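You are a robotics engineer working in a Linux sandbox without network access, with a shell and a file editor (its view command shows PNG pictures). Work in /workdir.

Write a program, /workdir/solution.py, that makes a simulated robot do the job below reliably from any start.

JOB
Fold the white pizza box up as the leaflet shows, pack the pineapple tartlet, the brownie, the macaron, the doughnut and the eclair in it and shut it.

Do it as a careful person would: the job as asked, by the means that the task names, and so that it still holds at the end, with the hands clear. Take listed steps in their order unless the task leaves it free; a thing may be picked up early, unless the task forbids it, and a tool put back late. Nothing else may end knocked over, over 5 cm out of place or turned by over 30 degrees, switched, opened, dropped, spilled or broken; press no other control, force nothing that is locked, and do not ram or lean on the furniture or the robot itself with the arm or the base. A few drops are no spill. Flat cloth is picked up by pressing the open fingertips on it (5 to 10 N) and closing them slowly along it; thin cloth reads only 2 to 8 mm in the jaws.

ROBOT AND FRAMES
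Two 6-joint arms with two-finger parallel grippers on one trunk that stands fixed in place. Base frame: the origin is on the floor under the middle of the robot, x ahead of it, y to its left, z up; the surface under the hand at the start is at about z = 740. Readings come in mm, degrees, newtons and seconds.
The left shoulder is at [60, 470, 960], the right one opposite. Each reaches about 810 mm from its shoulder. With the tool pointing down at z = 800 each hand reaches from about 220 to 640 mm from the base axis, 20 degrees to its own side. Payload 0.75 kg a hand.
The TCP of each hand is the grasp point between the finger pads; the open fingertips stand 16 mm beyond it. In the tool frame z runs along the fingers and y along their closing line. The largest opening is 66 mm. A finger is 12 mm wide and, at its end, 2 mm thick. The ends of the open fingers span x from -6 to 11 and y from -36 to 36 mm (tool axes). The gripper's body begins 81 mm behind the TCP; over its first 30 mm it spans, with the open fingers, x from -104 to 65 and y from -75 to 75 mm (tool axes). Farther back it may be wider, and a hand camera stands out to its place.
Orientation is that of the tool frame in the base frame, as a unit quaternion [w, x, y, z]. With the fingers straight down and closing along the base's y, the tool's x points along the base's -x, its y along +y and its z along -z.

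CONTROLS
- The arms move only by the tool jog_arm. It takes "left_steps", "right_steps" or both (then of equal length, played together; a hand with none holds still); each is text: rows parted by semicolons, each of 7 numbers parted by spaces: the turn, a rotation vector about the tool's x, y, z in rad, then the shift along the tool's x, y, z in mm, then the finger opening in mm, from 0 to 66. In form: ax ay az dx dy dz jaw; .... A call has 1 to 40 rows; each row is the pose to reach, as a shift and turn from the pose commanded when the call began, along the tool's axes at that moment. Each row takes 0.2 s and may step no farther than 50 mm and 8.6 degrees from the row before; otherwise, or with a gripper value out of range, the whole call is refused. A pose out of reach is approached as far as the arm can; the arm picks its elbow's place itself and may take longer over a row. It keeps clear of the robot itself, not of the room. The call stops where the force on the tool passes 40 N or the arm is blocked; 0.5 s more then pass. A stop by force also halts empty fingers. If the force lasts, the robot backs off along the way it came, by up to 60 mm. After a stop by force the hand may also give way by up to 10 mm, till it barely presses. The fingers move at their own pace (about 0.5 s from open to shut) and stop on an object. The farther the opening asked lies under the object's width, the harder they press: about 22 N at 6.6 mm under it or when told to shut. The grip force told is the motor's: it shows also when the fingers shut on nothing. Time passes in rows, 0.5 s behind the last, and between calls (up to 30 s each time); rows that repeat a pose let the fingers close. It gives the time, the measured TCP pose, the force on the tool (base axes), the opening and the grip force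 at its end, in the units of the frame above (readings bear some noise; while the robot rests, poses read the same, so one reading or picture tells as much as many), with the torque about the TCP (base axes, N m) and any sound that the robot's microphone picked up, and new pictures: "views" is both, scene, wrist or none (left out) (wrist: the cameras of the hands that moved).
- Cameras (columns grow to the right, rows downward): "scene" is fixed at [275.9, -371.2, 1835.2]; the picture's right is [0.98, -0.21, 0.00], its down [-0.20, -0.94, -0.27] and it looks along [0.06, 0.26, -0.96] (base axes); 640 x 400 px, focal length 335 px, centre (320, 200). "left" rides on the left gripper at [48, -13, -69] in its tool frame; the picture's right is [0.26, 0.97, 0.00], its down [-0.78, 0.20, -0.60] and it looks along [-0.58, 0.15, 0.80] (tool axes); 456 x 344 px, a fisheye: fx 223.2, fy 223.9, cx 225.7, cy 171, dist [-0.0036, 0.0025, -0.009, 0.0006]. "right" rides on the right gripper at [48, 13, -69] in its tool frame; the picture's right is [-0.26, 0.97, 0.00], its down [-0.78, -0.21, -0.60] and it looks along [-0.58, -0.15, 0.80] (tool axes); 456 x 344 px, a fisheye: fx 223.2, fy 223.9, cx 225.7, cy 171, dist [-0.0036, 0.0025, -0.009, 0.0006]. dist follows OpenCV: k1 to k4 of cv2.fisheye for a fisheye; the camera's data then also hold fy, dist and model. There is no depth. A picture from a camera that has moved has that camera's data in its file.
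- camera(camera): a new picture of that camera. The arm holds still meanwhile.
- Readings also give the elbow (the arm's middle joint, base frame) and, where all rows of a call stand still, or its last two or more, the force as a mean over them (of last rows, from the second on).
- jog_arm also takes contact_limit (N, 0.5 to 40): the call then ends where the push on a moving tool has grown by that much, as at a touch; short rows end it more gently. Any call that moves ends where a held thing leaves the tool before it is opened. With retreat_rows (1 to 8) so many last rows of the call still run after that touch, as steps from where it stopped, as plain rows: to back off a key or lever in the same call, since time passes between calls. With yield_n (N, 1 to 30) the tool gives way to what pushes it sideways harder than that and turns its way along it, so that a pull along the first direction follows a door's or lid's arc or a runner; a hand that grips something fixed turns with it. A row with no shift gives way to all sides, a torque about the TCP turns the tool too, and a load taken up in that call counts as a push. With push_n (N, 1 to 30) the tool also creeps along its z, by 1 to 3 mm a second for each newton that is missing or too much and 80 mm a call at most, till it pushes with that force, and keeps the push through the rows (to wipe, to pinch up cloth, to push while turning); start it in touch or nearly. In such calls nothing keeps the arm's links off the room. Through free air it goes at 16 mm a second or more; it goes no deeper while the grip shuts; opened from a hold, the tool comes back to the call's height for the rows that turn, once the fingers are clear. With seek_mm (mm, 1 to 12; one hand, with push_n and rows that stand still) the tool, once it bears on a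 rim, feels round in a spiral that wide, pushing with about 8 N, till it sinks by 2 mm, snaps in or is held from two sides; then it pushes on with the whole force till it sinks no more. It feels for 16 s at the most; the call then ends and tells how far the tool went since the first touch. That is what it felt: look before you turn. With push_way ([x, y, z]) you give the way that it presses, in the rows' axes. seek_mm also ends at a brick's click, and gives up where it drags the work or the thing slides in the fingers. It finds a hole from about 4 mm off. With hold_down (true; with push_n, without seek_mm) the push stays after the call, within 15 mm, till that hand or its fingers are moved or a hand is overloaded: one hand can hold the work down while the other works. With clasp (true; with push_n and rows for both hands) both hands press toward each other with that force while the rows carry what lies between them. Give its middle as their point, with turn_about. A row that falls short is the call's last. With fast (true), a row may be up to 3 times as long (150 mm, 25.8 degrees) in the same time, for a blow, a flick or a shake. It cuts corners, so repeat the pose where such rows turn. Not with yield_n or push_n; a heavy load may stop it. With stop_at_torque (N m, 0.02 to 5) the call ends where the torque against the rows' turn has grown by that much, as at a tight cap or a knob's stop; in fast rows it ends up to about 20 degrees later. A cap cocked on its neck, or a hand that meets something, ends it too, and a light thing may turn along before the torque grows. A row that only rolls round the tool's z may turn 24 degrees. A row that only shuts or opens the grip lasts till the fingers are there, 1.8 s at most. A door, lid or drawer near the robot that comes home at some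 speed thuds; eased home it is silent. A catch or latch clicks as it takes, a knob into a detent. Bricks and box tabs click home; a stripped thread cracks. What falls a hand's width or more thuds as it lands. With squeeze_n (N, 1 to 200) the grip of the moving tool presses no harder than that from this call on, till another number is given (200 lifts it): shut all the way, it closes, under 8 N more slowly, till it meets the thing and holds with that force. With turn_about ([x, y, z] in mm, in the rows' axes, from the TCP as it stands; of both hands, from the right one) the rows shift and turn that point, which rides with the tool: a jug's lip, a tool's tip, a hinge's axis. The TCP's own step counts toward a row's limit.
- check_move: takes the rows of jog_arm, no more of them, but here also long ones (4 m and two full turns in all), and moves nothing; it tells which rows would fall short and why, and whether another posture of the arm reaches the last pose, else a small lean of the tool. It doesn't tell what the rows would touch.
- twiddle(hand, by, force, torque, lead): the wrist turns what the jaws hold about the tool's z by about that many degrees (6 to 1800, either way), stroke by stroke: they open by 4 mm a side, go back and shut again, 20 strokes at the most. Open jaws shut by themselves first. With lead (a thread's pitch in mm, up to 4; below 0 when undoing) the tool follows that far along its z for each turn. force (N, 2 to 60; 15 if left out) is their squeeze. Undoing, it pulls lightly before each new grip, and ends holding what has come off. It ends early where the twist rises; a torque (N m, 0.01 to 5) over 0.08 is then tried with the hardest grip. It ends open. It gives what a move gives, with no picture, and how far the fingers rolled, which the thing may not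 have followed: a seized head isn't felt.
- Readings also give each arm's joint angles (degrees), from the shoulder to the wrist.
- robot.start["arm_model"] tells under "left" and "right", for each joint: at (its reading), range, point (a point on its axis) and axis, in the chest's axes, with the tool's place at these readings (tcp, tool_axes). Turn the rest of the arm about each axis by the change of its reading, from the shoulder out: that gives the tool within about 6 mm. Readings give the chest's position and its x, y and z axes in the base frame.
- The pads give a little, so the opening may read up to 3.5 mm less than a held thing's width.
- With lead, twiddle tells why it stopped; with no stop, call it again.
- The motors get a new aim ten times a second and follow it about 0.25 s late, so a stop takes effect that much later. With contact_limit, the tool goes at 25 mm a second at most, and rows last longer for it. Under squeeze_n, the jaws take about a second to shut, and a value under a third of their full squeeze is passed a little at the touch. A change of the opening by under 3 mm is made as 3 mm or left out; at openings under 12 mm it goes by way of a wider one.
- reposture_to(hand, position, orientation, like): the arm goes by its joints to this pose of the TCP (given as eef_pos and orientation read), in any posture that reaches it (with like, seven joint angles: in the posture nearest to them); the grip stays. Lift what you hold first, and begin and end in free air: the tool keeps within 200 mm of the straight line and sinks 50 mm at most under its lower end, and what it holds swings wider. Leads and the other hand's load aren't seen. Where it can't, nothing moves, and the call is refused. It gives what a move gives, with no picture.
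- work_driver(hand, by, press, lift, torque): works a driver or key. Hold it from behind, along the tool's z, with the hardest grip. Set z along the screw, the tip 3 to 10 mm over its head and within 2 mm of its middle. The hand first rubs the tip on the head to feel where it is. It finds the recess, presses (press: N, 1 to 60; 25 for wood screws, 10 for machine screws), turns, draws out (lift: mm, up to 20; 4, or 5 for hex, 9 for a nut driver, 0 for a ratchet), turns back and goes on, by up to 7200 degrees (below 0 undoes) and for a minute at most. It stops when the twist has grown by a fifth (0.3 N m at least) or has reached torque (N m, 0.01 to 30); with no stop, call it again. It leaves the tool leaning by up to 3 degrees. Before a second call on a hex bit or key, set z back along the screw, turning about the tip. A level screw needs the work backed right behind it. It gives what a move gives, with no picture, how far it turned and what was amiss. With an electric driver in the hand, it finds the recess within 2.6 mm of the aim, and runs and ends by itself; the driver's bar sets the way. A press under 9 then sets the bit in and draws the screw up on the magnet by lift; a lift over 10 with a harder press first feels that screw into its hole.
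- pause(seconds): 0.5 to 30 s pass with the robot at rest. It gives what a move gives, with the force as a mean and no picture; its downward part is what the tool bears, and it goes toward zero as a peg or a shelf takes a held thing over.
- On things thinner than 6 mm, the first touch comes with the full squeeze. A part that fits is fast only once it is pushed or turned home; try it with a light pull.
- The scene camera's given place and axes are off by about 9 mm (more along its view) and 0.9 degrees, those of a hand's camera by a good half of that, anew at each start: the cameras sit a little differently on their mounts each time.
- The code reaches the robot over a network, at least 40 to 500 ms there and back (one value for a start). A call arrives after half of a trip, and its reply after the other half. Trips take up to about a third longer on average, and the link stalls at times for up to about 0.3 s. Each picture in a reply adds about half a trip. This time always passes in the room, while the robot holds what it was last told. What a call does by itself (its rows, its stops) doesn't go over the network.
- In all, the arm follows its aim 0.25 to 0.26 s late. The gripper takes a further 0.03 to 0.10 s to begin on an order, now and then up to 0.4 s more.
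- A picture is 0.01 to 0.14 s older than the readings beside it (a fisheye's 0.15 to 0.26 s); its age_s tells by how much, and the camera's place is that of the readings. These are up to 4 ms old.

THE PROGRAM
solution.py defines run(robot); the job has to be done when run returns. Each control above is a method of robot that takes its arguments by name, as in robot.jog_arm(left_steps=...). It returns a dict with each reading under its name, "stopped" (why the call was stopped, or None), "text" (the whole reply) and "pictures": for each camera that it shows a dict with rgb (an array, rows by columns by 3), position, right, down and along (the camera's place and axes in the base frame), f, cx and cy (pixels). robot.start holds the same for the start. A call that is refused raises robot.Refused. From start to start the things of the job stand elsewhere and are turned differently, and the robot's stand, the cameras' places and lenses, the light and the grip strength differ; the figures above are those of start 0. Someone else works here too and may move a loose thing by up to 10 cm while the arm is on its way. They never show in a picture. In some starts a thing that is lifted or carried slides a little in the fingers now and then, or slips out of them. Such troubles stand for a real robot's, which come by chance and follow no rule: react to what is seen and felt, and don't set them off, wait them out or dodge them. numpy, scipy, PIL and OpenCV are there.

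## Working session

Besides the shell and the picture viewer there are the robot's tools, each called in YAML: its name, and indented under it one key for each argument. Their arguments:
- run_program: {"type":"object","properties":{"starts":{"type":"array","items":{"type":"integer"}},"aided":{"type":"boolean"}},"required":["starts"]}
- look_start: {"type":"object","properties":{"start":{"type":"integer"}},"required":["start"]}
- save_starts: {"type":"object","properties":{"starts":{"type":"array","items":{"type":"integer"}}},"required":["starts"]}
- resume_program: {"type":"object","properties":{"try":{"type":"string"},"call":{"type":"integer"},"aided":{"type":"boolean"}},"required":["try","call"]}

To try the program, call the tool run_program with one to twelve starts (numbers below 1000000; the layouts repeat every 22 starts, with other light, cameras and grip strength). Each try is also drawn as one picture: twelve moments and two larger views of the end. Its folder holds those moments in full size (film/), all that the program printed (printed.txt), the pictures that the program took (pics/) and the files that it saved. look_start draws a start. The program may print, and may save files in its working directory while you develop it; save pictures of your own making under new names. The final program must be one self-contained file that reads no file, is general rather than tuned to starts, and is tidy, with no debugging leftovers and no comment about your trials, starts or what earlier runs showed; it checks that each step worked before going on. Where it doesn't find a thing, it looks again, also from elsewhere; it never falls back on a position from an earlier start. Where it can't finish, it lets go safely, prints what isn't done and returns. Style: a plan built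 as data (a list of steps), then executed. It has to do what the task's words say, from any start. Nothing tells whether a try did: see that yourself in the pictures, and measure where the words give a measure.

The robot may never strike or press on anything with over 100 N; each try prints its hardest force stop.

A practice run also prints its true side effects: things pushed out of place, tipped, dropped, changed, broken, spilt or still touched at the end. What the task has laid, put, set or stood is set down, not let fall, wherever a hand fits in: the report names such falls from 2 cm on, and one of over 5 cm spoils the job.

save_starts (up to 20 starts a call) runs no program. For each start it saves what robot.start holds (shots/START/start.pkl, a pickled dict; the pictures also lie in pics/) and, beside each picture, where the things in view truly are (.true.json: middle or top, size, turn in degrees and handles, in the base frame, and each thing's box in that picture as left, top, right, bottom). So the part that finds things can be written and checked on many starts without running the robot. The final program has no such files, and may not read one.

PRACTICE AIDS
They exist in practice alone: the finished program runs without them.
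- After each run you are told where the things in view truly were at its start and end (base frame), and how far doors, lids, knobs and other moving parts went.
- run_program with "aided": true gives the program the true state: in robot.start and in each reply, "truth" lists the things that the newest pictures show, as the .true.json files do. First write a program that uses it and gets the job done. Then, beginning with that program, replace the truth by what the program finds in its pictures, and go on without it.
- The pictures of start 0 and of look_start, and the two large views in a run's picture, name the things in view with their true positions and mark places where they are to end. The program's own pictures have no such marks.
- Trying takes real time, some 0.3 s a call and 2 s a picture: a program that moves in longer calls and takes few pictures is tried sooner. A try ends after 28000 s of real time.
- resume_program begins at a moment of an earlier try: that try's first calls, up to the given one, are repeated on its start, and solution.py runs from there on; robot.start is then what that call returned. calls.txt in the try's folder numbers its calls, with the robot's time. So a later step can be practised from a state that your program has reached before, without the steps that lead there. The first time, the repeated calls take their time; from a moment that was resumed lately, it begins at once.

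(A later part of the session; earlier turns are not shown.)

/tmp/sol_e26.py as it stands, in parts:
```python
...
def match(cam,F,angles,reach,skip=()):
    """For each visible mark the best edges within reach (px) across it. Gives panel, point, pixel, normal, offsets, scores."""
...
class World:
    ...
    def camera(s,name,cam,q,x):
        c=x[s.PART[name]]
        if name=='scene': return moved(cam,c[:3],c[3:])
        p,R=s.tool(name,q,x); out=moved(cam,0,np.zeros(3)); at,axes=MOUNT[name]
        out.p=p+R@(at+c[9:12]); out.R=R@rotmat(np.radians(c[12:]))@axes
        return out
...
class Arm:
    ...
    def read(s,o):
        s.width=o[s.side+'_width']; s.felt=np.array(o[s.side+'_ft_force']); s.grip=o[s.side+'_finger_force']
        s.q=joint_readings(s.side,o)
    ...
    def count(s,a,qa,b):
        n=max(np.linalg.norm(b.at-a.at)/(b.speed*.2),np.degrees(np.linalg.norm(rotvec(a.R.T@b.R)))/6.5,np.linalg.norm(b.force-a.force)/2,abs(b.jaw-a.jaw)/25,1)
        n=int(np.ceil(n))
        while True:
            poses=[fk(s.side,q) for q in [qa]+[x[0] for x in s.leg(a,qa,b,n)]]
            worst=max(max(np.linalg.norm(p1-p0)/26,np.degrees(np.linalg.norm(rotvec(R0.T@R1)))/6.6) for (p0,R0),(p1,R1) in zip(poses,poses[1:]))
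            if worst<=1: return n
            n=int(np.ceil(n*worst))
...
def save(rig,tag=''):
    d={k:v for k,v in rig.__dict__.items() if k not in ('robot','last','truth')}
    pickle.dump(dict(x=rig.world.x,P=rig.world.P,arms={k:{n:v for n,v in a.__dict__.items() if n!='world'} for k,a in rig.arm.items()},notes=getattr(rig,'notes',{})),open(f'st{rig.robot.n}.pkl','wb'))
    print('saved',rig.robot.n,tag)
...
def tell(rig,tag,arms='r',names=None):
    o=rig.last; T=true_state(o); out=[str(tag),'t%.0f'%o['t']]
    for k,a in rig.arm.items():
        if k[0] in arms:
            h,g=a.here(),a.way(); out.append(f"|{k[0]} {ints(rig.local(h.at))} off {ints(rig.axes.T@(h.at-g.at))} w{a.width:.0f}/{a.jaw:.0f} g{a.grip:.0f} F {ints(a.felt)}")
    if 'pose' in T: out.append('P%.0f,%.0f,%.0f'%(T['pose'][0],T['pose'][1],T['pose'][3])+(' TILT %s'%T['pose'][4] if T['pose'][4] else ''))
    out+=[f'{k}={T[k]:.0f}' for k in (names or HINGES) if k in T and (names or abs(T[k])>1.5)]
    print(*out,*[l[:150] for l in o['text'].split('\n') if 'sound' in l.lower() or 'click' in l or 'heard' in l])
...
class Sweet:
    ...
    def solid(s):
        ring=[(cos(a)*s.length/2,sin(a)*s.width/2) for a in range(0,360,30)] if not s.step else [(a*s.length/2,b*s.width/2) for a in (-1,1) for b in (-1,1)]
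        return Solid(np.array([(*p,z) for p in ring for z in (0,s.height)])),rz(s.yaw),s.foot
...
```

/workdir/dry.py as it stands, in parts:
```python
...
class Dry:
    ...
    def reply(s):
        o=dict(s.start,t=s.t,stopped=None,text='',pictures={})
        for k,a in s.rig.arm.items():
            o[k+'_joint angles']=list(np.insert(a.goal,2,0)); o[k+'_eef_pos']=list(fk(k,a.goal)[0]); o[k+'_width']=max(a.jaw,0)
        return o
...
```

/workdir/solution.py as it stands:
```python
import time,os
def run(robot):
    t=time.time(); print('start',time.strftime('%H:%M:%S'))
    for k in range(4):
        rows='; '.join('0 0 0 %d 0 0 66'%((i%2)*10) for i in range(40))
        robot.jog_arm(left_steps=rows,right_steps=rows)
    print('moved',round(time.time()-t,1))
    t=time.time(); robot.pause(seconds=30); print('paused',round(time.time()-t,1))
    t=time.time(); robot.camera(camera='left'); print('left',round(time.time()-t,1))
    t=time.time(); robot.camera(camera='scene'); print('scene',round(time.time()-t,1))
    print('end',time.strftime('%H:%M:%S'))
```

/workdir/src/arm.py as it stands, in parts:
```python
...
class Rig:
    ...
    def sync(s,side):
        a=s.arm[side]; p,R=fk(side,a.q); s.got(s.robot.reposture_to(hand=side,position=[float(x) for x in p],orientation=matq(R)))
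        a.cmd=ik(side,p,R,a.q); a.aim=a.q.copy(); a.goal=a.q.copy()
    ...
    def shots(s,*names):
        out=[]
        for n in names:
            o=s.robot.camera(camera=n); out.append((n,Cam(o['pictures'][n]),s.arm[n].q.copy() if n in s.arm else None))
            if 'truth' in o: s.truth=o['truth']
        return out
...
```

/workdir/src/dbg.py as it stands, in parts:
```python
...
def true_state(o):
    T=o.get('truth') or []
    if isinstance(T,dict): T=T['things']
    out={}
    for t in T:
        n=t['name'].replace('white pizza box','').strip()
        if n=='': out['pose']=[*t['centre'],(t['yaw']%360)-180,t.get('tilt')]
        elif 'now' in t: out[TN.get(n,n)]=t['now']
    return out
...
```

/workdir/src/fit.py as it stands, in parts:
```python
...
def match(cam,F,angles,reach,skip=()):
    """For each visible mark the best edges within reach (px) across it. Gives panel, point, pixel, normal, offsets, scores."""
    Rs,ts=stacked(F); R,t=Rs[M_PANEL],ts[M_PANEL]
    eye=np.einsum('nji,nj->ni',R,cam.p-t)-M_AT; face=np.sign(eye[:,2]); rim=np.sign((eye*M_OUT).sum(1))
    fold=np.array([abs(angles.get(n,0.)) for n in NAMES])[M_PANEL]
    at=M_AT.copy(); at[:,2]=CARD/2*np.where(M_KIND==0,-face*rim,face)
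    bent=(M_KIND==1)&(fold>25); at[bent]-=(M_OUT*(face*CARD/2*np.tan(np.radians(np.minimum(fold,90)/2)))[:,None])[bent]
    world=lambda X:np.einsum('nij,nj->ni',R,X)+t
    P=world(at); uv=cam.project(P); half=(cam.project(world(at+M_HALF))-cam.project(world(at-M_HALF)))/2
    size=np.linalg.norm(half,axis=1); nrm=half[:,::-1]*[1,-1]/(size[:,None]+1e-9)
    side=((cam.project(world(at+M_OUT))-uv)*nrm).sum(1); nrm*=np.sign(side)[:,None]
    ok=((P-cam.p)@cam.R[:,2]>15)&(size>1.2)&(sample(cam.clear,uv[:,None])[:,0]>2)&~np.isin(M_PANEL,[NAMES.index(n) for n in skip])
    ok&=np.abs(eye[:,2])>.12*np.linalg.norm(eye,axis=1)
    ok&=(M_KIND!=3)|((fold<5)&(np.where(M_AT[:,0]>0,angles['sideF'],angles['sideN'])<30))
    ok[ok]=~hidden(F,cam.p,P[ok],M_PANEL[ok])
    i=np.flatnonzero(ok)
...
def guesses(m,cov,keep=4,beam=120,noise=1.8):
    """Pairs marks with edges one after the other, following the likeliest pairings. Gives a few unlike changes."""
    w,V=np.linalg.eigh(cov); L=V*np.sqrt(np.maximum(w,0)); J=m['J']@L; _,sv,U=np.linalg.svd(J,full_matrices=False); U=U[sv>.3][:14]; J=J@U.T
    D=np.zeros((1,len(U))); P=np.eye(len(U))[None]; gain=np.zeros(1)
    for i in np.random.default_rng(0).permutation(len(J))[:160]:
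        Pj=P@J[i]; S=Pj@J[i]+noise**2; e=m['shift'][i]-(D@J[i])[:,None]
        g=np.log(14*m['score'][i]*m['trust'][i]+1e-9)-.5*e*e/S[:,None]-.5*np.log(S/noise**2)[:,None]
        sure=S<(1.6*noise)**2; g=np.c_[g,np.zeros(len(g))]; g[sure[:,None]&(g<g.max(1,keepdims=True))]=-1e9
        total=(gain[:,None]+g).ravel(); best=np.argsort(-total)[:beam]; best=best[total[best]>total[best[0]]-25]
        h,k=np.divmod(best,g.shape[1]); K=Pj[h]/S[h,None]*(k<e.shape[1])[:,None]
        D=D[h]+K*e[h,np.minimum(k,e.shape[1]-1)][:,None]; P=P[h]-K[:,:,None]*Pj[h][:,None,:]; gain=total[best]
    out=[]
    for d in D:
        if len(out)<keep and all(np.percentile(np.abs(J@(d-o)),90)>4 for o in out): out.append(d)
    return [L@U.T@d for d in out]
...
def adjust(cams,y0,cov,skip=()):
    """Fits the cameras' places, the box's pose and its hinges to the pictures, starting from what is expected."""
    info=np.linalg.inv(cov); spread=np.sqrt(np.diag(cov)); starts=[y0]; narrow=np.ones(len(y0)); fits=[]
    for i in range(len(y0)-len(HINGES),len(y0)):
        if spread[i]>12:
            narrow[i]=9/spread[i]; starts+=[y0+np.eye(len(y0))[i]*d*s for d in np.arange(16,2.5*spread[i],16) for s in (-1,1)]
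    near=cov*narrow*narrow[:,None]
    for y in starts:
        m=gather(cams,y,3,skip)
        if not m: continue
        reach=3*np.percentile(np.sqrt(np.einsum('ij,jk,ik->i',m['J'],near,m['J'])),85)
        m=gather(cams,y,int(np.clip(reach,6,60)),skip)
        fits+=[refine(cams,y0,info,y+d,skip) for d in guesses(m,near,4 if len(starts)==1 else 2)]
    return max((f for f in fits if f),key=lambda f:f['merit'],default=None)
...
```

View /workdir/v/a.png

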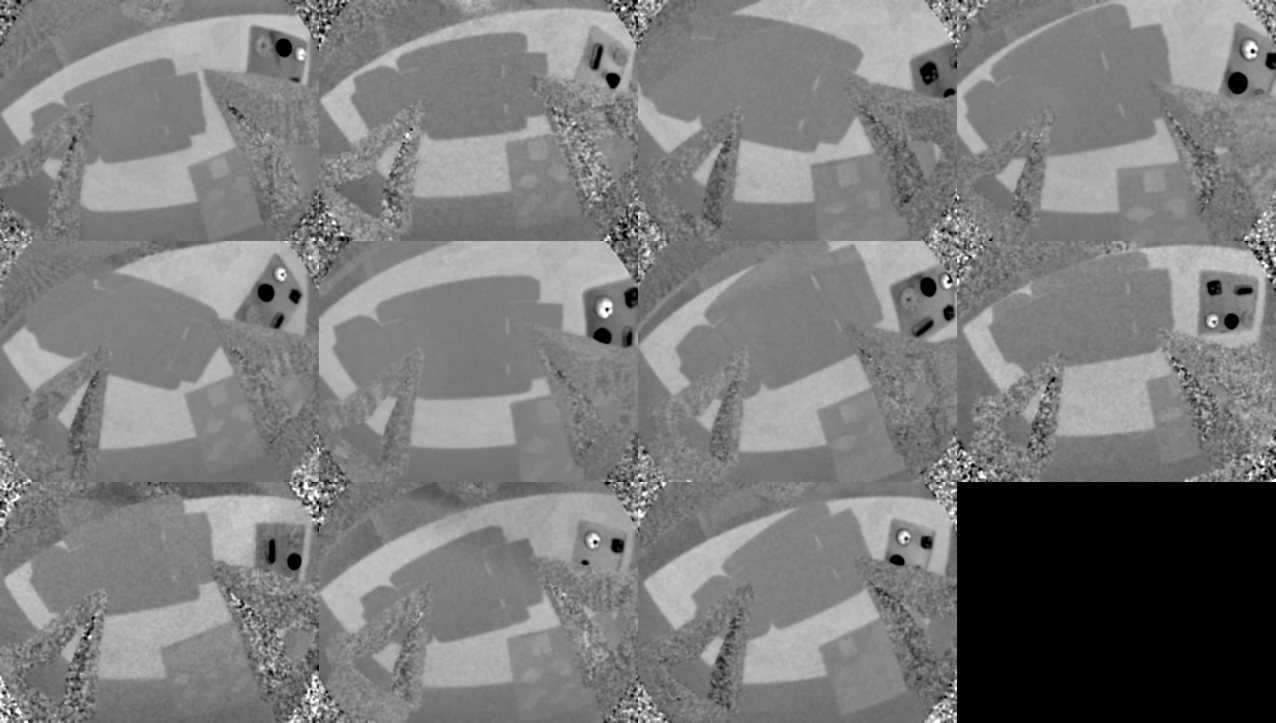

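```bash
mkdir -p /workdir/core && cd /workdir/core && cat > a_geometry.py <<'EOF'
"""Folds the pizza box, packs the five pastries in it and shuts it. The job is the list PLAN at the end.

Lengths are in mm, angles in degrees, forces in N. The box's own frame has its origin on the table under the middle
of the base, with u across the box and v toward its front wall. Panels on the side of +u end in F (far from the
robot), those on the side of -u in N (near). A hinge's angle is 0 while the blank lies flat.
"""
import re
from collections import Counter, namedtuple
import cv2
import numpy as np
from scipy import ndimage
from scipy.spatial import ConvexHull
from scipy.spatial.transform import Rotation
'## Geometry'
HANDS=('left','right')
UP=np.array([0,0,1.])
class Trouble(Exception):
    """A step cannot go on as planned."""
class Stopped(Trouble):
    """A move ended early."""
def sin(angle): return np.sin(np.radians(angle))
def cos(angle): return np.cos(np.radians(angle))
def bearing(v): return np.degrees(np.arctan2(v[1],v[0]))
def wrapped(angle,period=360): return (angle+period/2)%period-period/2
def length(v): return np.linalg.norm(v,axis=-1)
def unit(v): return np.asarray(v,float)/(length(v)[...,None]+1e-12)
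def rx(a): return np.array([[1,0,0],[0,cos(a),-sin(a)],[0,sin(a),cos(a)]])
def ry(a): return np.array([[cos(a),0,sin(a)],[0,1,0],[-sin(a),0,cos(a)]])
def rz(a): return np.array([[cos(a),-sin(a),0],[sin(a),cos(a),0],[0,0,1]])
def rotvec(R): return Rotation.from_matrix(R).as_rotvec()
def rotmat(radians): return Rotation.from_rotvec(radians).as_matrix()
def turn_between(A,B): return np.degrees(length(rotvec(A.T@B)))
def aimed(heading,tilt,roll=0.):
    """Tool axes: fingers tilted from straight down toward the heading. At roll 0 the camera is on the underside."""
    return rz(heading)@ry(-tilt)@np.diag([-1.,1,-1])@rz(roll)
'## The arms as mechanisms'
FLANGE=np.array([[0,0,1.],[0,1,0],[-1,0,0]])
UPPER_ARM,FOREARM,WRIST_TO_TCP,ELBOW_CRANK=305.94,300.,199.8,11.31
JOINT_RANGES=np.array([[-173,173],[-102,68],[27,176],[-173,173],[12,124],[-173,173.]])
JOINT_STIFFNESS=np.array([2.7,4.6,4.6,1.8,6.,1.])
SHOULDER={'left':np.array([60,470.,960]),'right':np.array([60,-470.,960])}
JOINT_SIGNS={'left':np.array([-1,1,1,-1,1,-1.]),'right':np.ones(6)}
def linkage(side,q):
    """The TCP, the tool's axes, and a point and the direction of each joint's axis."""
    q=np.asarray(q)*JOINT_SIGNS[side]; shoulder,waist=SHOULDER[side],rz(q[0])
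    elbow=shoulder+waist@ry(q[1]+ELBOW_CRANK)@[0,0,UPPER_ARM]
    forearm=waist@ry(q[1]+q[2]-90); wrist=elbow+forearm@[FOREARM,0,0]
    rolled=forearm@rx(q[3]); bent=rolled@ry(q[4]); R=bent@rx(q[5])@FLANGE
    axes=np.array([UP,waist[:,1],waist[:,1],forearm[:,0],rolled[:,1],bent[:,0]])*JOINT_SIGNS[side][:,None]
    return wrist+R[:,2]*WRIST_TO_TCP,R,np.array([shoulder,shoulder,elbow,wrist,wrist,wrist]),axes
def forward(side,q): return linkage(side,q)[:2]
def jacobian(side,q):
    tcp,_,points,axes=linkage(side,q)
    return np.vstack([np.cross(axes,tcp-points).T,axes.T])
def inverse(side,tcp,R):
    """The joint angles for a pose of the tool, elbow up, or None if it is out of reach."""
    d=tcp-R[:,2]*WRIST_TO_TCP-SHOULDER[side]; level=length(d[:2])
    c=(UPPER_ARM**2+d@d-FOREARM**2)/(2*UPPER_ARM*length(d))
    if abs(c)>=1: return None
    lean=np.degrees(np.arctan2(level,d[2])-np.arccos(c))
    dip=bearing([level-UPPER_ARM*sin(lean),UPPER_ARM*cos(lean)-d[2]])
    M=(rz(bearing(d))@ry(dip)).T@R@FLANGE.T
    wrist=[bearing([-M[2,0],M[1,0]]),np.degrees(np.arccos(np.clip(M[0,0],-1,1))),bearing([M[0,2],M[0,1]])]
    return np.array([bearing(d),lean-ELBOW_CRANK,dip+90-lean+ELBOW_CRANK,*wrist])*JOINT_SIGNS[side]
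def joint_readings(side,reply):
    """The six joint angles, refined by the finer reading of the TCP."""
    q=np.delete(reply[side+'_joint angles'],2)
    miss=np.array(reply[side+'_eef_pos'])-forward(side,q)[0]
    return q+np.degrees(np.linalg.lstsq(jacobian(side,q)[:3],miss,rcond=None)[0])
def joint_play(side,q):
    """How far each joint sags from its command, and how far friction makes it trail."""
    _,R,points,axes=linkage(side,q); shoulder,elbow,wrist=points[1:4]
    masses=[(.8,shoulder+(elbow-shoulder)*.68),(.79,elbow+(wrist-elbow)*.37),(.42,wrist-(wrist-elbow)*.17),(.865,wrist+R[:,2]*101.6)]
    load=sum(axes[1]@np.cross((centre-shoulder)/1000,-9.81*mass*UP) for mass,centre in masses)
    return np.array([0,.13+.16*load,.17,0,.08,0]),np.array([.13,.67+.06*load,.37,.14,.22,.17])
EOF
cat > b_box.py <<'EOF'
'## The box'
TABLE,CARD=740.,2.8
HALF_WIDTH,HALF_DEPTH,RIM=101.6,106.6,53.8
INNER_CREASE,INNER_END,LID_END,LID_HALF_WIDTH=164.4,213.1,-361.3,97.
Panel=namedtuple('Panel','parent pivot axis outline cut')
def blank():
    """The panels of the flat blank. An outline starts with the crease; cut numbers its free edges."""
    panels={}
    def add(name,parent,out,outline,cut):
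        outline=np.c_[outline,np.zeros(len(outline))]
        panels[name]=Panel(parent,(outline[0]+outline[1])/2,np.cross([*out,0.],UP),outline,cut)
    def strip(name,parent,first,last,cut=()):
        outline=[(-first[0],first[1]),first,last,(-last[0],last[1])]
        add(name,parent,(0,np.sign(last[1])),outline,cut)
    strip('base',None,(HALF_WIDTH,-HALF_DEPTH),(HALF_WIDTH,HALF_DEPTH))
    strip('front','base',(HALF_WIDTH,HALF_DEPTH),(HALF_WIDTH,157.6),(1,3))
    strip('top','front',(98.5,157.6),(98.5,INNER_CREASE))
    strip('inner','top',(98.5,INNER_CREASE),(96.4,INNER_END),(1,2,3))
    strip('back','base',(HALF_WIDTH,-HALF_DEPTH),(HALF_WIDTH,-157.7),(1,3))
    strip('lid','back',(LID_HALF_WIDTH,-157.7),(LID_HALF_WIDTH,LID_END))
    strip('lip','lid',(93,LID_END),(81,-405),(1,2,3))
    wall=np.array([(HALF_WIDTH,-103.3),(HALF_WIDTH,103.3),(152.8,103.3),(152.8,-103.3)])
    front_ear=np.array([(103.5,103.3),(150.9,103.3),(150.9,143),(141.6,162.9),(103.5,162.9)])
    back_ear=np.array([(103.5,-103.3),(151.2,-103.3),(151.2,-141.5),(142,-161.2),(103.5,-161.2)])
    wing=np.array([(97,-355.5),(97,-162),(113,-171),(129,-188.5),(140.8,-212),(140.8,-338.5)])
    for end,sign in (('N',-1),('F',1)):
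        add('side'+end,'base',(sign,0),wall*[sign,1],(2,))
        add('frontEar'+end,'side'+end,(0,1),front_ear*[sign,1],(1,2,3,4))
        add('backEar'+end,'side'+end,(0,-1),back_ear*[sign,1],(1,2,3,4))
        add('wing'+end,'lid',(sign,0),wing*[sign,1],(1,2,3,4,5))
    return panels
PANELS=blank()
NAMES=list(PANELS)
HINGES=NAMES[1:]
def borders(outline):
    """The edges of a convex outline as start, end and outward direction."""
    ends=np.roll(outline,-1,0); out=unit(np.cross(ends-outline,UP))
    return outline,ends,out*np.sign(((outline-outline.mean(0))*out).sum(1))[:,None]
BORDERS={name:borders(panel.outline) for name,panel in PANELS.items()}
def outside(name,points):
    """How far points, in the blank's coordinates, lie outside a panel's outline."""
    starts,_,out=BORDERS[name]
    return (points@out.T-(starts*out).sum(1)).max(-1)
def frames(pose,angles):
    """Rotation and shift of each panel, from the flat blank's coordinates to the base frame."""
    placed={'base':(rz(pose[2]),np.array([pose[0],pose[1],TABLE+CARD/2]))}
    for name in HINGES:
        panel=PANELS[name]; R,shift=placed[panel.parent]; fold=rotmat(panel.axis*np.radians(angles[name]))
        placed[name]=(R@fold,shift+R@(panel.pivot-fold@panel.pivot))
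    return placed
def outlines(pose,angles): return [PANELS[name].outline@R.T+shift for name,(R,shift) in frames(pose,angles).items()]
def sprung(angle):
    """Where a crease comes to rest after it was bent this far."""
    return max(0.,.6*angle-8.5)
'## Solid shapes'
def block(xs,ys,zs): return np.array([(x,y,z) for x in xs for y in ys for z in zs],float)
class Solid:
    """A convex body: its faces, and points along its edges."""
    def __init__(s,corners,step=6.):
        hull=ConvexHull(corners); s.faces=np.unique(hull.equations.round(5),axis=0)
        on_face=np.abs(corners@s.faces[:,:3].T+s.faces[:,3])<.02
        edges=[corners[[i,j]] for i in hull.vertices for j in hull.vertices if i<j and (on_face[i]&on_face[j]).sum()>1]
        s.points=np.vstack([np.linspace(a,b,2+int(length(a-b)/step)) for a,b in edges])
        s.middle=corners.mean(0); s.size=length(corners-s.middle).max()
Placed=namedtuple('Placed','solid R shift')
def gap(these,those,most):
    """The least distance between two lists of placed solids, up to most."""
    for a in these:
        for b in those:
            apart=length(a.R@a.solid.middle+a.shift-b.R@b.solid.middle-b.shift)
            if apart<a.solid.size+b.solid.size+most:
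                for one,other in ((a,b),(b,a)):
                    points=(one.solid.points@one.R.T+one.shift-other.shift)@other.R
                    most=min(most,(points@other.solid.faces[:,:3].T+other.solid.faces[:,3]).max(1).min())
    return most
FINGER=np.vstack([block((-1.8,7.8),(0,2.4),(15.6,)),block((-22,20),(5.5,27),(-42,)),block((-22,20),(8,38),(-81,))])
FINGERS={1:Solid(FINGER,3.),-1:Solid(FINGER*[1,-1,1],3.)}
PALM=[Solid(block((-28,28),(-75,75),(-112,-81))),Solid(block((-34,34),(-34,34),(-225,-112)),12.),Solid(block((-112,-30),(-23,23),(-140,-96))),Solid(block((28,65),(-28,28),(-100,-60)))]
def finger_solids(way,which=(1,-1)): return [Placed(FINGERS[k],way.R,way.tcp+way.R[:,1]*k*way.jaw/2) for k in which]
def palm_solids(way): return [Placed(solid,way.R,way.tcp) for solid in PALM]
SLABS={name:Solid(np.vstack([panel.outline+UP*CARD/2,panel.outline-UP*CARD/2]),4.) for name,panel in PANELS.items()}
def box_solids(pose,angles): return [Placed(SLABS[name],*frame) for name,frame in frames(pose,angles).items()]
EOF
cat > c_vision.py <<'EOF'
'## Pictures'
class Picture:
    """A picture with its camera. The columns of R are the picture's right, its down and the view's direction."""
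    def __init__(s,data):
        s.rgb=data['rgb']; s.eye=np.array(data['position'],float)
        s.R=Rotation.from_matrix(np.array([data['right'],data['down'],data['along']]).T).as_matrix()
        s.focal=np.array([data['f'],data.get('fy',data['f'])]); s.centre=np.array([data['cx'],data['cy']])
        s.fisheye=data.get('model')=='fisheye'; s.dist=np.array(data.get('dist',[0,0,0,0]),float)
        rgb=s.rgb.astype(np.float32)
        s.light=cv2.GaussianBlur(np.log(.75*rgb[...,0]+.25*rgb[...,2]+8),(0,0),.7)
        s.green=np.log(cv2.GaussianBlur(rgb,(0,0),1.)+4)@np.float32([-.65,1,-.35])
        value=cv2.GaussianBlur(rgb.max(2),(0,0),1.)
        dark=cv2.morphologyEx(np.uint8(value<.36*np.percentile(value,90)),cv2.MORPH_OPEN,np.ones((5,5),np.uint8))
        dark[:2]=dark[-2:]=dark[:,:2]=dark[:,-2:]=1
        s.clear=cv2.distanceTransform(1-dark,cv2.DIST_L2,3)
    def placed(s,eye,R):
        other=Picture.__new__(Picture); other.__dict__.update(s.__dict__,eye=eye,R=R)
        return other
    def moved(s,change): return s.placed(s.eye+change[:3],rotmat(np.radians(change[3:]))@s.R)
    def stretch(s,angle):
        a=np.minimum(angle,1.3)**2
        return 1+a*(s.dist[0]+a*(s.dist[1]+a*(s.dist[2]+a*s.dist[3])))
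    def project(s,points):
        X=(np.asarray(points,float)-s.eye)@s.R
        if not s.fisheye: return X[...,:2]/np.maximum(X[...,2:],1e-3)*s.focal+s.centre
        angle=np.arctan2(length(X[...,:2]),X[...,2])[...,None]
        return unit(X[...,:2])*angle*s.stretch(angle)*s.focal+s.centre
    def rays(s,pixels):
        m=(np.asarray(pixels,float)-s.centre)/s.focal; radius=length(m)[...,None]
        angle=radius/s.stretch(radius/s.stretch(radius)) if s.fisheye else np.arctan(radius)
        return np.concatenate([unit(m)*np.sin(angle),np.cos(angle)],-1)@s.R.T
    def ground(s,pixels,z):
        """Where the pixels' rays come down to the height z."""
        rays=s.rays(pixels)
        return s.eye+rays*np.clip((z-s.eye[2])/np.minimum(rays[...,2:],-1e-3),0,3000)
def sample(image,pixels):
    flat=np.float32(pixels).reshape(len(pixels),-1,2)
    return cv2.remap(image,flat[...,0],flat[...,1],cv2.INTER_LINEAR).reshape(pixels.shape[:-1]+image.shape[2:])
'## Finding the box by its silhouette on the greenish table'
CELL=5.
WORK_AREA=np.array([[210.,-700],[690,330]])
def card_map(picture,points):
    """For points on the table: 1 where the picture shows card, -1 where it shows table, 0 where it cannot tell."""
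    pixels=picture.project(points); green=sample(picture.green,pixels)
    seen=(sample(picture.clear,pixels)>2)&(points[...,:2]>WORK_AREA[0]).all(-1)&(points[...,:2]<WORK_AREA[1]).all(-1)
    if seen.sum()<500: return np.zeros(seen.shape,np.float32)
    levels=np.clip((green-np.median(green[seen]))*1600+128,0,255)
    parting,_=cv2.threshold(np.uint8(levels[seen]),0,255,cv2.THRESH_OTSU)
    return np.float32(np.clip((parting-levels)/20,-1,1)*seen)
def stencil(picture,pose,angles,corner,size):
    """What card_map should give for a box that stands so, stressed along the silhouette's edge."""
    shape=np.zeros(size,np.uint8)
    for outline in outlines(pose,angles):
        spread=(picture.eye[2]-TABLE)/np.maximum(picture.eye[2]-outline[:,2:],40)
        shadow=picture.eye[:2]+(outline[:,:2]-picture.eye[:2])*spread
        cv2.fillConvexPoly(shape,np.int32((shadow-corner)/CELL*16),1,shift=4)
    disc=cv2.getStructuringElement(cv2.MORPH_ELLIPSE,(9,9))
    return np.float32(2.*shape-cv2.dilate(shape,disc)-.85*cv2.erode(shape,disc))
def search(pictures,pose,angles,span,swing):
    """The pose, within span and swing of the given one, at which the box's silhouette fits the pictures best."""
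    cells=int(span/CELL); size=np.array([190,140]); corner=pose[:2]-[350,560]
    rows,columns=np.mgrid[-cells:size[0]+cells,-cells:size[1]+cells]
    points=np.stack([corner[0]+CELL*columns,corner[1]+CELL*rows,np.full(rows.shape,TABLE)],-1)
    maps=[card_map(picture,points) for picture in pictures]; found=[]
    for turn in np.arange(-swing,swing+1,2.5):
        stencils=[stencil(picture,pose+[0,0,turn],angles,corner,size) for picture in pictures]
        votes=sum(cv2.matchTemplate(m,t,cv2.TM_CCORR) for m,t in zip(maps,stencils))
        _,best,_,(column,row)=cv2.minMaxLoc(votes)
        found.append((best,(column-cells)*CELL,(row-cells)*CELL,turn))
    return pose+max(found)[1:]
'## Fitting the box to the edges in pictures'
CUT,CREASE,SLOT,SLIT=range(4)
Marks=namedtuple('Marks','panel at half out kind')
def blank_marks():
    """Short pieces of the blank's cut edges, creases, slots and slits."""
    marks=[]
    def line(name,a,b,out,kind,step=14.):
        a,b=np.array(a,float),np.array(b,float); count=max(1,round(length(b-a)/step))
        for k in range(count): marks.append((NAMES.index(name),a+(b-a)*(k+.5)/count,(b-a)/count/2,out,kind))
    for name,panel in PANELS.items():
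        for i,(a,b,out) in enumerate(zip(*BORDERS[name])):
            if i in panel.cut: line(name,a,b,out,CUT)
            elif i==0 and name not in ('base','top','inner'): line(name,a,b,out,CREASE,20.)
    marks[:]=[m for m in marks if not (NAMES[m[0]] in ('inner','front') and 35<abs(m[1][0])<78)]
    for k in (-1,1):
        line('inner',(k*42,216.1,0),(k*71,216.1,0),(0,1.,0),CUT)
        line('base',(k*39,100,0),(k*74,100,0),(0,1.,0),SLOT,12.)
        line('front',(k*102.5,110,0),(k*102.5,155,0),(1.,0,0),SLIT)
        line('back',(k*102.5,-110,0),(k*102.5,-155,0),(1.,0,0),SLIT)
    return Marks(*map(np.array,zip(*marks)))
MARKS=blank_marks()
def carries(hinge,name): return name is not None and (name==hinge or carries(hinge,PANELS[name].parent))
CARRIED=np.array([[carries(hinge,name) for hinge in HINGES] for name in NAMES])
def hidden(placed,eye,points,own,grow=1.5,slack=4.):
    """Which of the points lie behind a panel other than their own, seen from eye."""
    behind=np.zeros(len(points),bool)
    for k,(name,(R,shift)) in enumerate(placed.items()):
        start,ends=R.T@(eye-shift),(points-shift)@R; part=start[2]/(start[2]-ends[:,2]+1e-9)
        through=(part>0)&((1-part)*length(ends-start)>slack)&(np.abs(ends[:,2])>CARD/2+.3)&(own!=k)
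        behind|=through&(outside(name,start+(ends-start)*part[:,None])<grow)
    return behind
def visible_marks(picture,placed,angles):
    """The marks that the picture should show, with their places and directions in it."""
    R,shift=(np.array(part)[MARKS.panel] for part in zip(*placed.values()))
    eye=np.einsum('nji,nj->ni',R,picture.eye-shift)-MARKS.at
    face,rim=np.sign(eye[:,2]),np.sign((eye*MARKS.out).sum(1))
    fold=np.array([abs(angles.get(name,0.)) for name in NAMES])[MARKS.panel]; bent=(MARKS.kind==CREASE)&(fold>25)
    at=MARKS.at+UP*(CARD/2*np.where(MARKS.kind==CUT,-face*rim,face))[:,None]
    at-=MARKS.out*(bent*face*CARD/2*np.tan(np.radians(np.minimum(fold,90)/2)))[:,None]
    def placing(points): return np.einsum('nij,nj->ni',R,points)+shift
    points=placing(at); pixels=picture.project(points)
    half=(picture.project(placing(at+MARKS.half))-picture.project(placing(at-MARKS.half)))/2
    normal=unit(half[:,::-1]*[1,-1]); scale=((picture.project(placing(at+MARKS.out))-pixels)*normal).sum(1)
    normal*=np.sign(scale)[:,None]
    shown=((points-picture.eye)@picture.R[:,2]>15)&(length(half)>1.2)&(sample(picture.clear,pixels)>3.5)
    shown&=np.abs(eye[:,2])>.12*length(eye)
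    shown&=(MARKS.kind!=SLIT)|((fold<5)&(np.where(MARKS.at[:,0]>0,angles['sideF'],angles['sideN'])<30))
    shown[shown]=~hidden(placed,picture.eye,points[shown],MARKS.panel[shown])
    on_card=hidden(placed,picture.eye,picture.ground(pixels+normal*5,TABLE-5),MARKS.panel,0,0)
    shown&=(MARKS.kind!=CUT)|~on_card|(points[:,2]>TABLE+7)
    marks=dict(panel=MARKS.panel,kind=MARKS.kind,point=points,pixel=pixels,half=half,normal=normal,scale=np.abs(scale),line=(MARKS.kind!=CUT)&~bent,on_table=(MARKS.kind==CUT)&~on_card)
    return {key:value[shown] for key,value in marks.items()}
def find_edges(picture,marks,reach):
    """Adds to the marks the offsets and scores of the five best edges within reach (pixels) across each."""
    pad=7; across=np.arange(-reach-pad,reach+pad+1.)[:,None,None]; along=np.linspace(-.85,.85,7)[:,None]
    grid=marks['pixel'][:,None,None]+marks['normal'][:,None,None]*across+marks['half'][:,None,None]*along
    light,green=sample(picture.light,grid).mean(2),sample(picture.green,grid).mean(2)
    free=ndimage.minimum_filter1d(sample(picture.clear,grid).min(2),3,axis=1)>=3.5
    step=3*np.abs(ndimage.gaussian_filter1d(light,1.,axis=1,order=1))
    to_table=np.clip(ndimage.gaussian_filter1d(green,2.,axis=1,order=1)/.006,0,1)
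    outline=to_table*np.minimum(step,.3)+np.clip(9*ndimage.gaussian_filter1d(green,1.2,axis=1,order=1),0,.2)
    widths=np.clip(marks['scale']*1.6,1,3).round(); ridge=np.zeros_like(light)
    for width in (1,2,3): ridge[widths==width]=3*width**2*ndimage.gaussian_filter1d(light[widths==width],width,axis=1,order=2)
    score=np.where(marks['on_table'][:,None],np.maximum(outline,np.minimum(.3*step,.06)),step)
    score=np.where(marks['line'][:,None],ridge*np.where(marks['kind']==CREASE,3.,.7)[:,None],score)
    before,middle,after=(score[:,pad+k:score.shape[1]-pad+k] for k in (-1,0,1))
    peaks=middle*((middle>=before)&(middle>after)&(middle>.035)&free[:,pad:-pad])
    best=np.argsort(-peaks,axis=1)[:,:5]
    before,middle,after,peaks=(np.take_along_axis(a,best,1) for a in (before,middle,after,peaks))
    marks['offset']=best-reach+np.clip(.5*(before-after)/(before-2*middle+after-1e-9),-.5,.5)
    marks['score']=np.minimum(peaks,.25)/.25
    marks['trust']=np.where(marks['kind']==CREASE,.5,1.)*free[:,pad+reach]
def slopes(picture,placed,marks):
    """How far the marks move across themselves in the picture with each number of the camera, and of the box."""
    points=marks['point']
    G=np.array([((picture.project(points+.05*e)-marks['pixel'])*marks['normal']).sum(1)/.05 for e in np.eye(3)]).T
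    def about(pivot): return np.radians(np.cross(points-pivot,G))
    hinges=[about(placed[n][0]@PANELS[n].pivot+placed[n][1])@placed[n][0]@PANELS[n].axis for n in HINGES]
    box=np.c_[G[:,:2],about(placed['base'][1])[:,2],np.array(hinges).T*CARRIED[marks['panel']]]
    return np.c_[-G,-about(picture.eye)],box
def gather(pictures,y,reach):
    """The marks of all pictures for y: six numbers that move each camera, the box's pose and its hinges' angles."""
    first=6*len(pictures); angles=dict(zip(HINGES,y[first+3:])); placed=frames(y[first:first+3],angles); found=[]
    for k,picture in enumerate(pictures):
        picture=picture.moved(y[6*k:6*k+6]); marks=visible_marks(picture,placed,angles)
        if len(marks['kind']):
            find_edges(picture,marks,reach); marks['J']=np.zeros((len(marks['kind']),len(y)))
            marks['J'][:,6*k:6*k+6],marks['J'][:,first:]=slopes(picture,placed,marks)
            found.append(marks)
    return {key:np.concatenate([marks[key] for marks in found]) for key in found[0]} if found else None
def guesses(marks,covariance,keep,beam=100,noise=1.8):
    """Pairs marks with edges one after the other, following the likeliest pairings. Gives a few unlike changes."""
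    variances,axes=np.linalg.eigh(covariance); root=axes*np.sqrt(np.maximum(variances,0))
    _,sizes,modes=np.linalg.svd(marks['J']@root,full_matrices=False); root=root@modes[sizes>.3][:14].T
    J=marks['J']@root; means,doubts,gains=np.zeros((1,J.shape[1])),np.eye(J.shape[1])[None],np.zeros(1)
    for i in np.random.default_rng(0).permutation(len(J))[:140]:
        pull=doubts@J[i]; spread=(pull@J[i]+noise**2)[:,None]; miss=marks['offset'][i]-(means@J[i])[:,None]
        gain=np.log(14*marks['score'][i]*marks['trust'][i]+1e-9)-.5*miss**2/spread-.5*np.log(spread/noise**2)
        gain=np.c_[gain,np.zeros(len(gain))]
        gain[(spread<(1.6*noise)**2)&(gain<gain.max(1,keepdims=True))]=-1e9
        total=(gains[:,None]+gain).ravel(); best=np.argsort(-total)[:beam]; best=best[total[best]>total[best[0]]-25]
        old,edge=np.divmod(best,gain.shape[1]); K=pull[old]/spread[old]*(edge<miss.shape[1])[:,None]
        means=means[old]+K*miss[old,np.minimum(edge,miss.shape[1]-1)][:,None]
        doubts,gains=doubts[old]-K[:,:,None]*pull[old][:,None,:],total[best]
    unlike=[]
    for mean in means:
        if len(unlike)<keep and all(np.percentile(np.abs(J@(mean-other)),90)>4 for other in unlike): unlike.append(mean)
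    return [root@mean for mean in unlike]
Fit=namedtuple('Fit','merit share y covariance marks')
def refine(pictures,expected,information,y):
    """Robust least squares from y. The fit's share is the part of the marks that found their edge."""
    for reach in (8,5,3):
        marks=gather(pictures,y,reach)
        if not marks: return None
        J,change=marks['J'],np.zeros(len(y))
        for sigma in np.geomspace(reach*.5,max(reach*.2,.8),5):
            likeness=marks['score']*np.exp(-.5*((marks['offset']-(J@change)[:,None])/sigma)**2)
            parts=likeness/(likeness.sum(1,keepdims=True)+.12); found=parts.sum(1)
            weight=marks['trust']/max(sigma,1.2)**2; H=J.T@(J*(weight*found)[:,None])+information
            change=np.linalg.solve(H,J.T@(weight*(parts*marks['offset']).sum(1))-information@(y-expected))
        y=y+change
    marks['found']=found
    merit=2*(found-.3)@marks['trust']-.5*(y-expected)@information@(y-expected)
    return Fit(merit,found@marks['trust']/(marks['trust'].sum()+1),y,np.linalg.inv(H),marks)
def adjust(pictures,expected,covariance):
    """Fits the cameras' places, the box's pose and its hinges to the pictures, starting from what is expected."""
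    spread=np.sqrt(np.diag(covariance)); starts,narrowing,fits=[expected],np.ones(len(expected)),[]
    for i in range(-len(HINGES),0):
        if spread[i]>12:
            narrowing[i]=9/spread[i]
            starts+=[expected+np.eye(len(expected))[i]*d*k for d in np.arange(16,2.5*spread[i],16) for k in (-1,1)]
    near,information=covariance*np.outer(narrowing,narrowing),np.linalg.inv(covariance)
    for y in starts:
        marks=gather(pictures,y,3)
        if marks:
            reach=3*np.percentile(np.sqrt(((marks['J']@near)*marks['J']).sum(1)),85)
            marks=gather(pictures,y,int(np.clip(reach,6,60)))
            fits+=[refine(pictures,expected,information,y+d) for d in guesses(marks,near,3 if len(starts)==1 else 2)]
    return max(filter(None,fits),key=lambda fit:fit.merit,default=None)
def finger_marks(width):
    """Points on the fingers' outline as the hand's camera sees it, with their tangents and a point inside."""
    lines=[((7.89,2.43,15.56),(.206,.423,-1),np.linspace(4,38,8)),((-1.75,.17,15.37),(-.357,.098,-1),np.linspace(4,45,8)),((7.89,.17,15.56),(-9.64,0,-.2),np.linspace(.25,.75,3))]
    one=np.array([[np.add(a,np.multiply(t,b))+[0,width/2,0],b,[2,width/2+3,0]] for a,b,ts in lines for t in ts])
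    return np.concatenate([one,one*[1,-1,1]]).transpose(1,0,2)
EOF
cat > d_world.py <<'EOF'
'## What is known'
Shot=namedtuple('Shot','camera picture q')
class World:
    """The errors of the arms and cameras, and the state of the box, as one mean x with its covariance P.

    An arm has six joint offsets, a shift of its foot, and a shift and a turn of its camera on the hand.
    """
    PARTS={'left':np.arange(15),'right':np.arange(15,30),'scene':np.arange(30,36)}
    BOX=np.arange(36,39+len(HINGES))
    def __init__(s,start):
        arm=[1,.7,.7,2.5,2.5,2.5]+[4,4,3]+[5,5,5,.5,.5,.5]
        s.P=np.diag(np.array(arm+arm+[7,7,10,.7,.7,.7]+[20,20,5]+[.3]*len(HINGES))**2.); s.x=np.zeros(len(s.P))
        s.mounts={}
        for side in HANDS:
            picture=Picture(start['pictures'][side]); tcp,R=forward(side,joint_readings(side,start))
            s.mounts[side]=(R.T@(picture.eye-tcp),R.T@picture.R)
    @property
    def pose(s): return s.x[s.BOX[:3]]
    @property
    def angles(s): return dict(zip(HINGES,s.x[s.BOX[3:]]))
    def reset(s,i,value,spread):
        s.x[i]=value; s.P[i,:]=s.P[:,i]=0; s.P[i,i]=spread**2
    def expect(s,spread,**angles):
        for name,angle in angles.items(): s.reset(s.BOX[3+HINGES.index(name)],angle,spread)
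    def expect_pose(s,pose,mm,degrees):
        for i,value,spread in zip(s.BOX,pose,(mm,mm,degrees)): s.reset(i,value,spread)
    def loosen(s,mm,degrees):
        s.P[s.BOX[:3],s.BOX[:3]]+=np.square([mm,mm,degrees])
    def tool(s,side,q,x=None):
        """Where the tool truly is at these readings."""
        errors=(s.x if x is None else x)[s.PARTS[side]]; tcp,R=forward(side,q+errors[:6])
        return tcp+errors[6:9],R
    def readings(s,side,tcp,R):
        """The joint readings at which the tool is truly there, or None."""
        errors=s.x[s.PARTS[side]]; q=inverse(side,tcp-errors[6:9],R)
        return None if q is None else q-errors[:6]
    def view(s,shot,x=None):
        """The shot's picture with the camera where it truly was."""
        errors=(s.x if x is None else x)[s.PARTS[shot.camera]]
        if shot.camera=='scene': return shot.picture.moved(errors)
        tcp,R=s.tool(shot.camera,shot.q,x); on_hand=shot.picture.placed(*s.mounts[shot.camera]).moved(errors[9:])
        return on_hand.placed(tcp+R@on_hand.eye,R@on_hand.R)
    def learn(s,A,before,change,after):
        """Takes in that A x has moved by change, and that its covariance went from before to after."""
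        K=s.P@A.T@np.linalg.inv(before); P=s.P-K@(before-after)@K.T
        s.x,s.P=s.x+K@change,(P+P.T)/2
    def see_fingers(s,shot,width):
        """Finds where the camera sits on the hand from the outline of the fingers."""
        picture=shot.picture.placed(*s.mounts[shot.camera]); grey=np.float32(picture.rgb).mean(2)
        index=s.PARTS[shot.camera][9:]; before=s.P[np.ix_(index,index)]; information=np.linalg.inv(before)
        points,tangents,inside=finger_marks(width); mount=s.x[index]
        for reach in (22,10,4,2):
            project=picture.moved(mount).project; pixels=project(points)
            normal=unit((project(points+.1*tangents)-pixels)[:,::-1]*[1,-1])
            normal*=np.sign(((pixels-project(inside))*normal).sum(1))[:,None]
            across=np.arange(-reach-4,reach+4.01,.25); profile=sample(grey,pixels[:,None]+normal[:,None]*across[:,None])
            rise=ndimage.gaussian_filter1d(profile,3,axis=1,order=1)[:,16:-16]
            rise*=profile[:,4:-28]<.45*np.percentile(grey,90)
            offset,change=across[16:-16][rise.argmax(1)],np.zeros(6)
            J=np.array([((picture.moved(mount+.02*e).project(points)-pixels)*normal).sum(1)/.02 for e in np.eye(6)]).T
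            for sigma in np.geomspace(reach,max(reach/5,.5),5):
                found=(rise.max(1)>2)/(1+((offset-J@change)/sigma)**2)**2; weight=found/max(sigma,1.)**2
                H=J.T@(J*weight[:,None])+information
                change=np.linalg.solve(H,J.T@(weight*offset)-information@(mount-s.x[index]))
            mount=mount+change
        if found.mean()>.5: s.learn(np.eye(len(s.x))[index],before,mount-s.x[index],np.linalg.inv(H))
    def fit(s,shots):
        """The best fit of the box to the shots, and the arguments with which learn takes it in."""
        pictures=[s.view(shot) for shot in shots]; first=6*len(shots)
        A=np.zeros((first+len(s.BOX),len(s.x))); A[first:,s.BOX]=np.eye(len(s.BOX))
        for k,(shot,picture) in enumerate(zip(shots,pictures)):
            for i in s.PARTS[shot.camera]:
                other=s.view(shot,s.x+.05*np.eye(len(s.x))[i])
                A[6*k:6*k+6,i]=np.r_[other.eye-picture.eye,np.degrees(rotvec(other.R@picture.R.T))]/.05
        before=A@s.P@A.T+np.diag(np.square(([.6]*3+[.15]*3)*len(shots)+[.01]*len(s.BOX)))
        expected=np.r_[np.zeros(first),s.x[s.BOX]]; fit=adjust(pictures,expected,before)
        return fit,fit and (A,before,fit.y-expected,fit.covariance)
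    def see(s,shots,otherwise=()):
        """Brings the knowledge in line with the shots. otherwise: other angles at which hinges may have ended up."""
        start,tried=(s.x,s.P),[]
        for angles in ({},*otherwise):
            s.x,s.P=start[0].copy(),start[1].copy(); s.expect(9.,**angles); fit,lesson=s.fit(shots)
            if fit and fit.share>.5: tried.append((fit.merit-4*bool(angles),s.x,s.P,lesson,fit))
        if not tried:
            s.x,s.P=start
            return None
        _,s.x,s.P,lesson,fit=max(tried,key=lambda t:t[0]); s.learn(*lesson)
        return fit
    def search(s,shots,span,swing,otherwise=()):
        """Like see, for a box that may be anywhere within span and swing."""
        start,pictures=(s.x.copy(),s.P.copy()),[s.view(shot) for shot in shots]
        rough=search(pictures,s.pose,s.angles,span,swing)
        s.expect_pose(search(pictures,rough,s.angles,25,5),12,4); fit=s.see(shots,otherwise)
        if not fit: s.x,s.P=start
        return fit
EOF
cd /workdir && cat > build.py <<'EOF'
"""python build.py [dev [RUN CALL]] : core/*.py -> solution.py, formatted; dev appends the logging hooks."""
import ast,sys,glob,io,tokenize,re
WIDTH=120
class Selfish(ast.NodeTransformer):
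    def visit_ClassDef(s,node):
        for f in node.body:
            if isinstance(f,ast.FunctionDef) and f.args.args and f.args.args[0].arg=='s':
                for n in ast.walk(f):
                    if isinstance(n,ast.Name) and n.id=='s': n.id='self'
                    if isinstance(n,ast.arg) and n.arg=='s': n.arg='self'
        return node
def tokens(text):
    return [t for t in tokenize.generate_tokens(io.StringIO(text).readline) if t.string.strip()]
def wrap(line):
    """Breaks one logical line inside its brackets, as shallowly as will do."""
    if len(line)<=WIDTH: return [line]
    indent=len(line)-len(line.lstrip()); text=line.strip()
    try: T=tokens(text+(' pass' if text.endswith(':') else ''))
    except Exception: return [line]
    T=[t for t in T if t.start[1]<len(text)]; breaks=[]; stack=[]; infor=[]; fs=0
    for i,t in enumerate(T):
        if t.type==tokenize.FSTRING_START: fs+=1
        if t.type==tokenize.FSTRING_END: fs-=1; continue
        if fs: continue
        if t.type==tokenize.OP and t.string in '([{': stack.append(t.end[1]); infor.append(False); breaks.append((t.end[1],len(stack),None,6,tuple(stack)))
        elif t.type==tokenize.OP and t.string in ')]}': stack.pop(); infor.pop()
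        elif stack and t.string=='for': breaks.append((t.start[1],len(stack),stack[-1],0,tuple(stack))); infor[-1]=True
        elif stack and t.string=='in': infor[-1]=False
        elif stack and t.string==',' and not infor[-1]: breaks.append((T[i+1].start[1],len(stack),stack[-1],1,tuple(stack)))
        elif stack and t.string in ('if','else','and','or'): breaks.append((t.start[1],len(stack),stack[-1],2,tuple(stack)))
        elif stack and t.string in '+-*@&|' and text[t.start[1]-1]==' ' and text[t.end[1]]==' ': breaks.append((t.start[1],len(stack),stack[-1],5,tuple(stack)))
    best={}
    def solve(start,col,cols):
        key=(start,col,tuple(sorted(cols.items())))
        if key in best: return best[key]
        if col+len(text)-start<=WIDTH: r=(0,[' '*col+text[start:]])
        else:
            r=(1e9,[' '*col+text[start:]])
            options=[b for b in breaks if start<b[0] and col+len(text[start:b[0]].rstrip())<=WIDTH]
            for pos,depth,opener,cost,st in sorted(options,key=lambda b:(b[1]*4+b[3],-b[0]))[:6]:
                c={o:cols[o] if o<=start else col+o-start for o in st}
                if opener is None: c[st[-1]]=max([indent]+[v for o,v in cols.items() if o in st])+4
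                k,rest=solve(pos,c[st[-1]],c); k+=10+depth*4+cost+(WIDTH-col-pos+start)/200
                if k<r[0]: r=(k,[' '*col+text[start:pos].rstrip()]+rest)
        best[key]=r; return r
    return solve(0,indent,{})[1]
def table(node):
    v=node.value; head=ast.unparse(node.targets[0])+' = '
    if isinstance(v,ast.Dict): items=[f'{ast.unparse(k)}: {ast.unparse(x)}' for k,x in zip(v.keys,v.values)]; b='{}'
    else: items=[ast.unparse(x) for x in v.elts]; b='[]'
    return [head+b[0]]+['    '+i+',' for i in items]+[b[1]]
def pretty(source):
    tree=Selfish().visit(ast.parse(source)); out=[]; was=None
    for i,node in enumerate(tree.body):
        kind='def' if isinstance(node,(ast.FunctionDef,ast.ClassDef)) else 'import' if isinstance(node,(ast.Import,ast.ImportFrom)) else 'line'
        if isinstance(node,ast.Expr) and isinstance(node.value,ast.Constant):
            if i==0: out+=['"""'+node.value.value+'"""']; continue
            kind='head'; lines=[('# ---- '+node.value.value[3:]+' ').ljust(WIDTH,'-')]
        else:
            lines=ast.unparse(node).split('\n')
            if isinstance(node,ast.Assign) and isinstance(node.value,(ast.List,ast.Dict)) and len(lines[0])>WIDTH: lines=table(node)
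        if was=='head': out+=['']*(1+(kind=='def'))
        elif kind in ('def','head') or was=='def': out+=['','']
        elif lines[0]=='import cv2': out+=['']
        doc=False; nested=None
        for l in lines:
            ind=len(l)-len(l.lstrip())
            if nested is not None and l.strip() and not doc and ind<=nested:
                if out[-1]: out+=['']
                nested=None
            if not doc and re.match(r' +def ',l) and (kind=='def' and (isinstance(node,ast.FunctionDef) or ind>4)): nested=ind
            plain=not doc and '"""' not in l
            if l.count('"""')==1: doc=not doc
            if plain:
                m=re.match(r'(\s*(?:return|[\w., *]+ =) )\((.*)\)$',l)
                if m and len(l)-2<=WIDTH:
                    try:
                        if isinstance(ast.parse(m[2],mode='eval').body,ast.Tuple) and not m[2].endswith(','): l=m[1]+m[2]
                    except SyntaxError: pass
                out+=wrap(l)
            else: out+=[l]
        was=kind
    text='\n'.join(out)+'\n'
    assert ast.dump(ast.parse(text))==ast.dump(tree)
    return text
def core(): return pretty('\n'.join(open(f).read() for f in sorted(glob.glob('/workdir/core/*.py'))))
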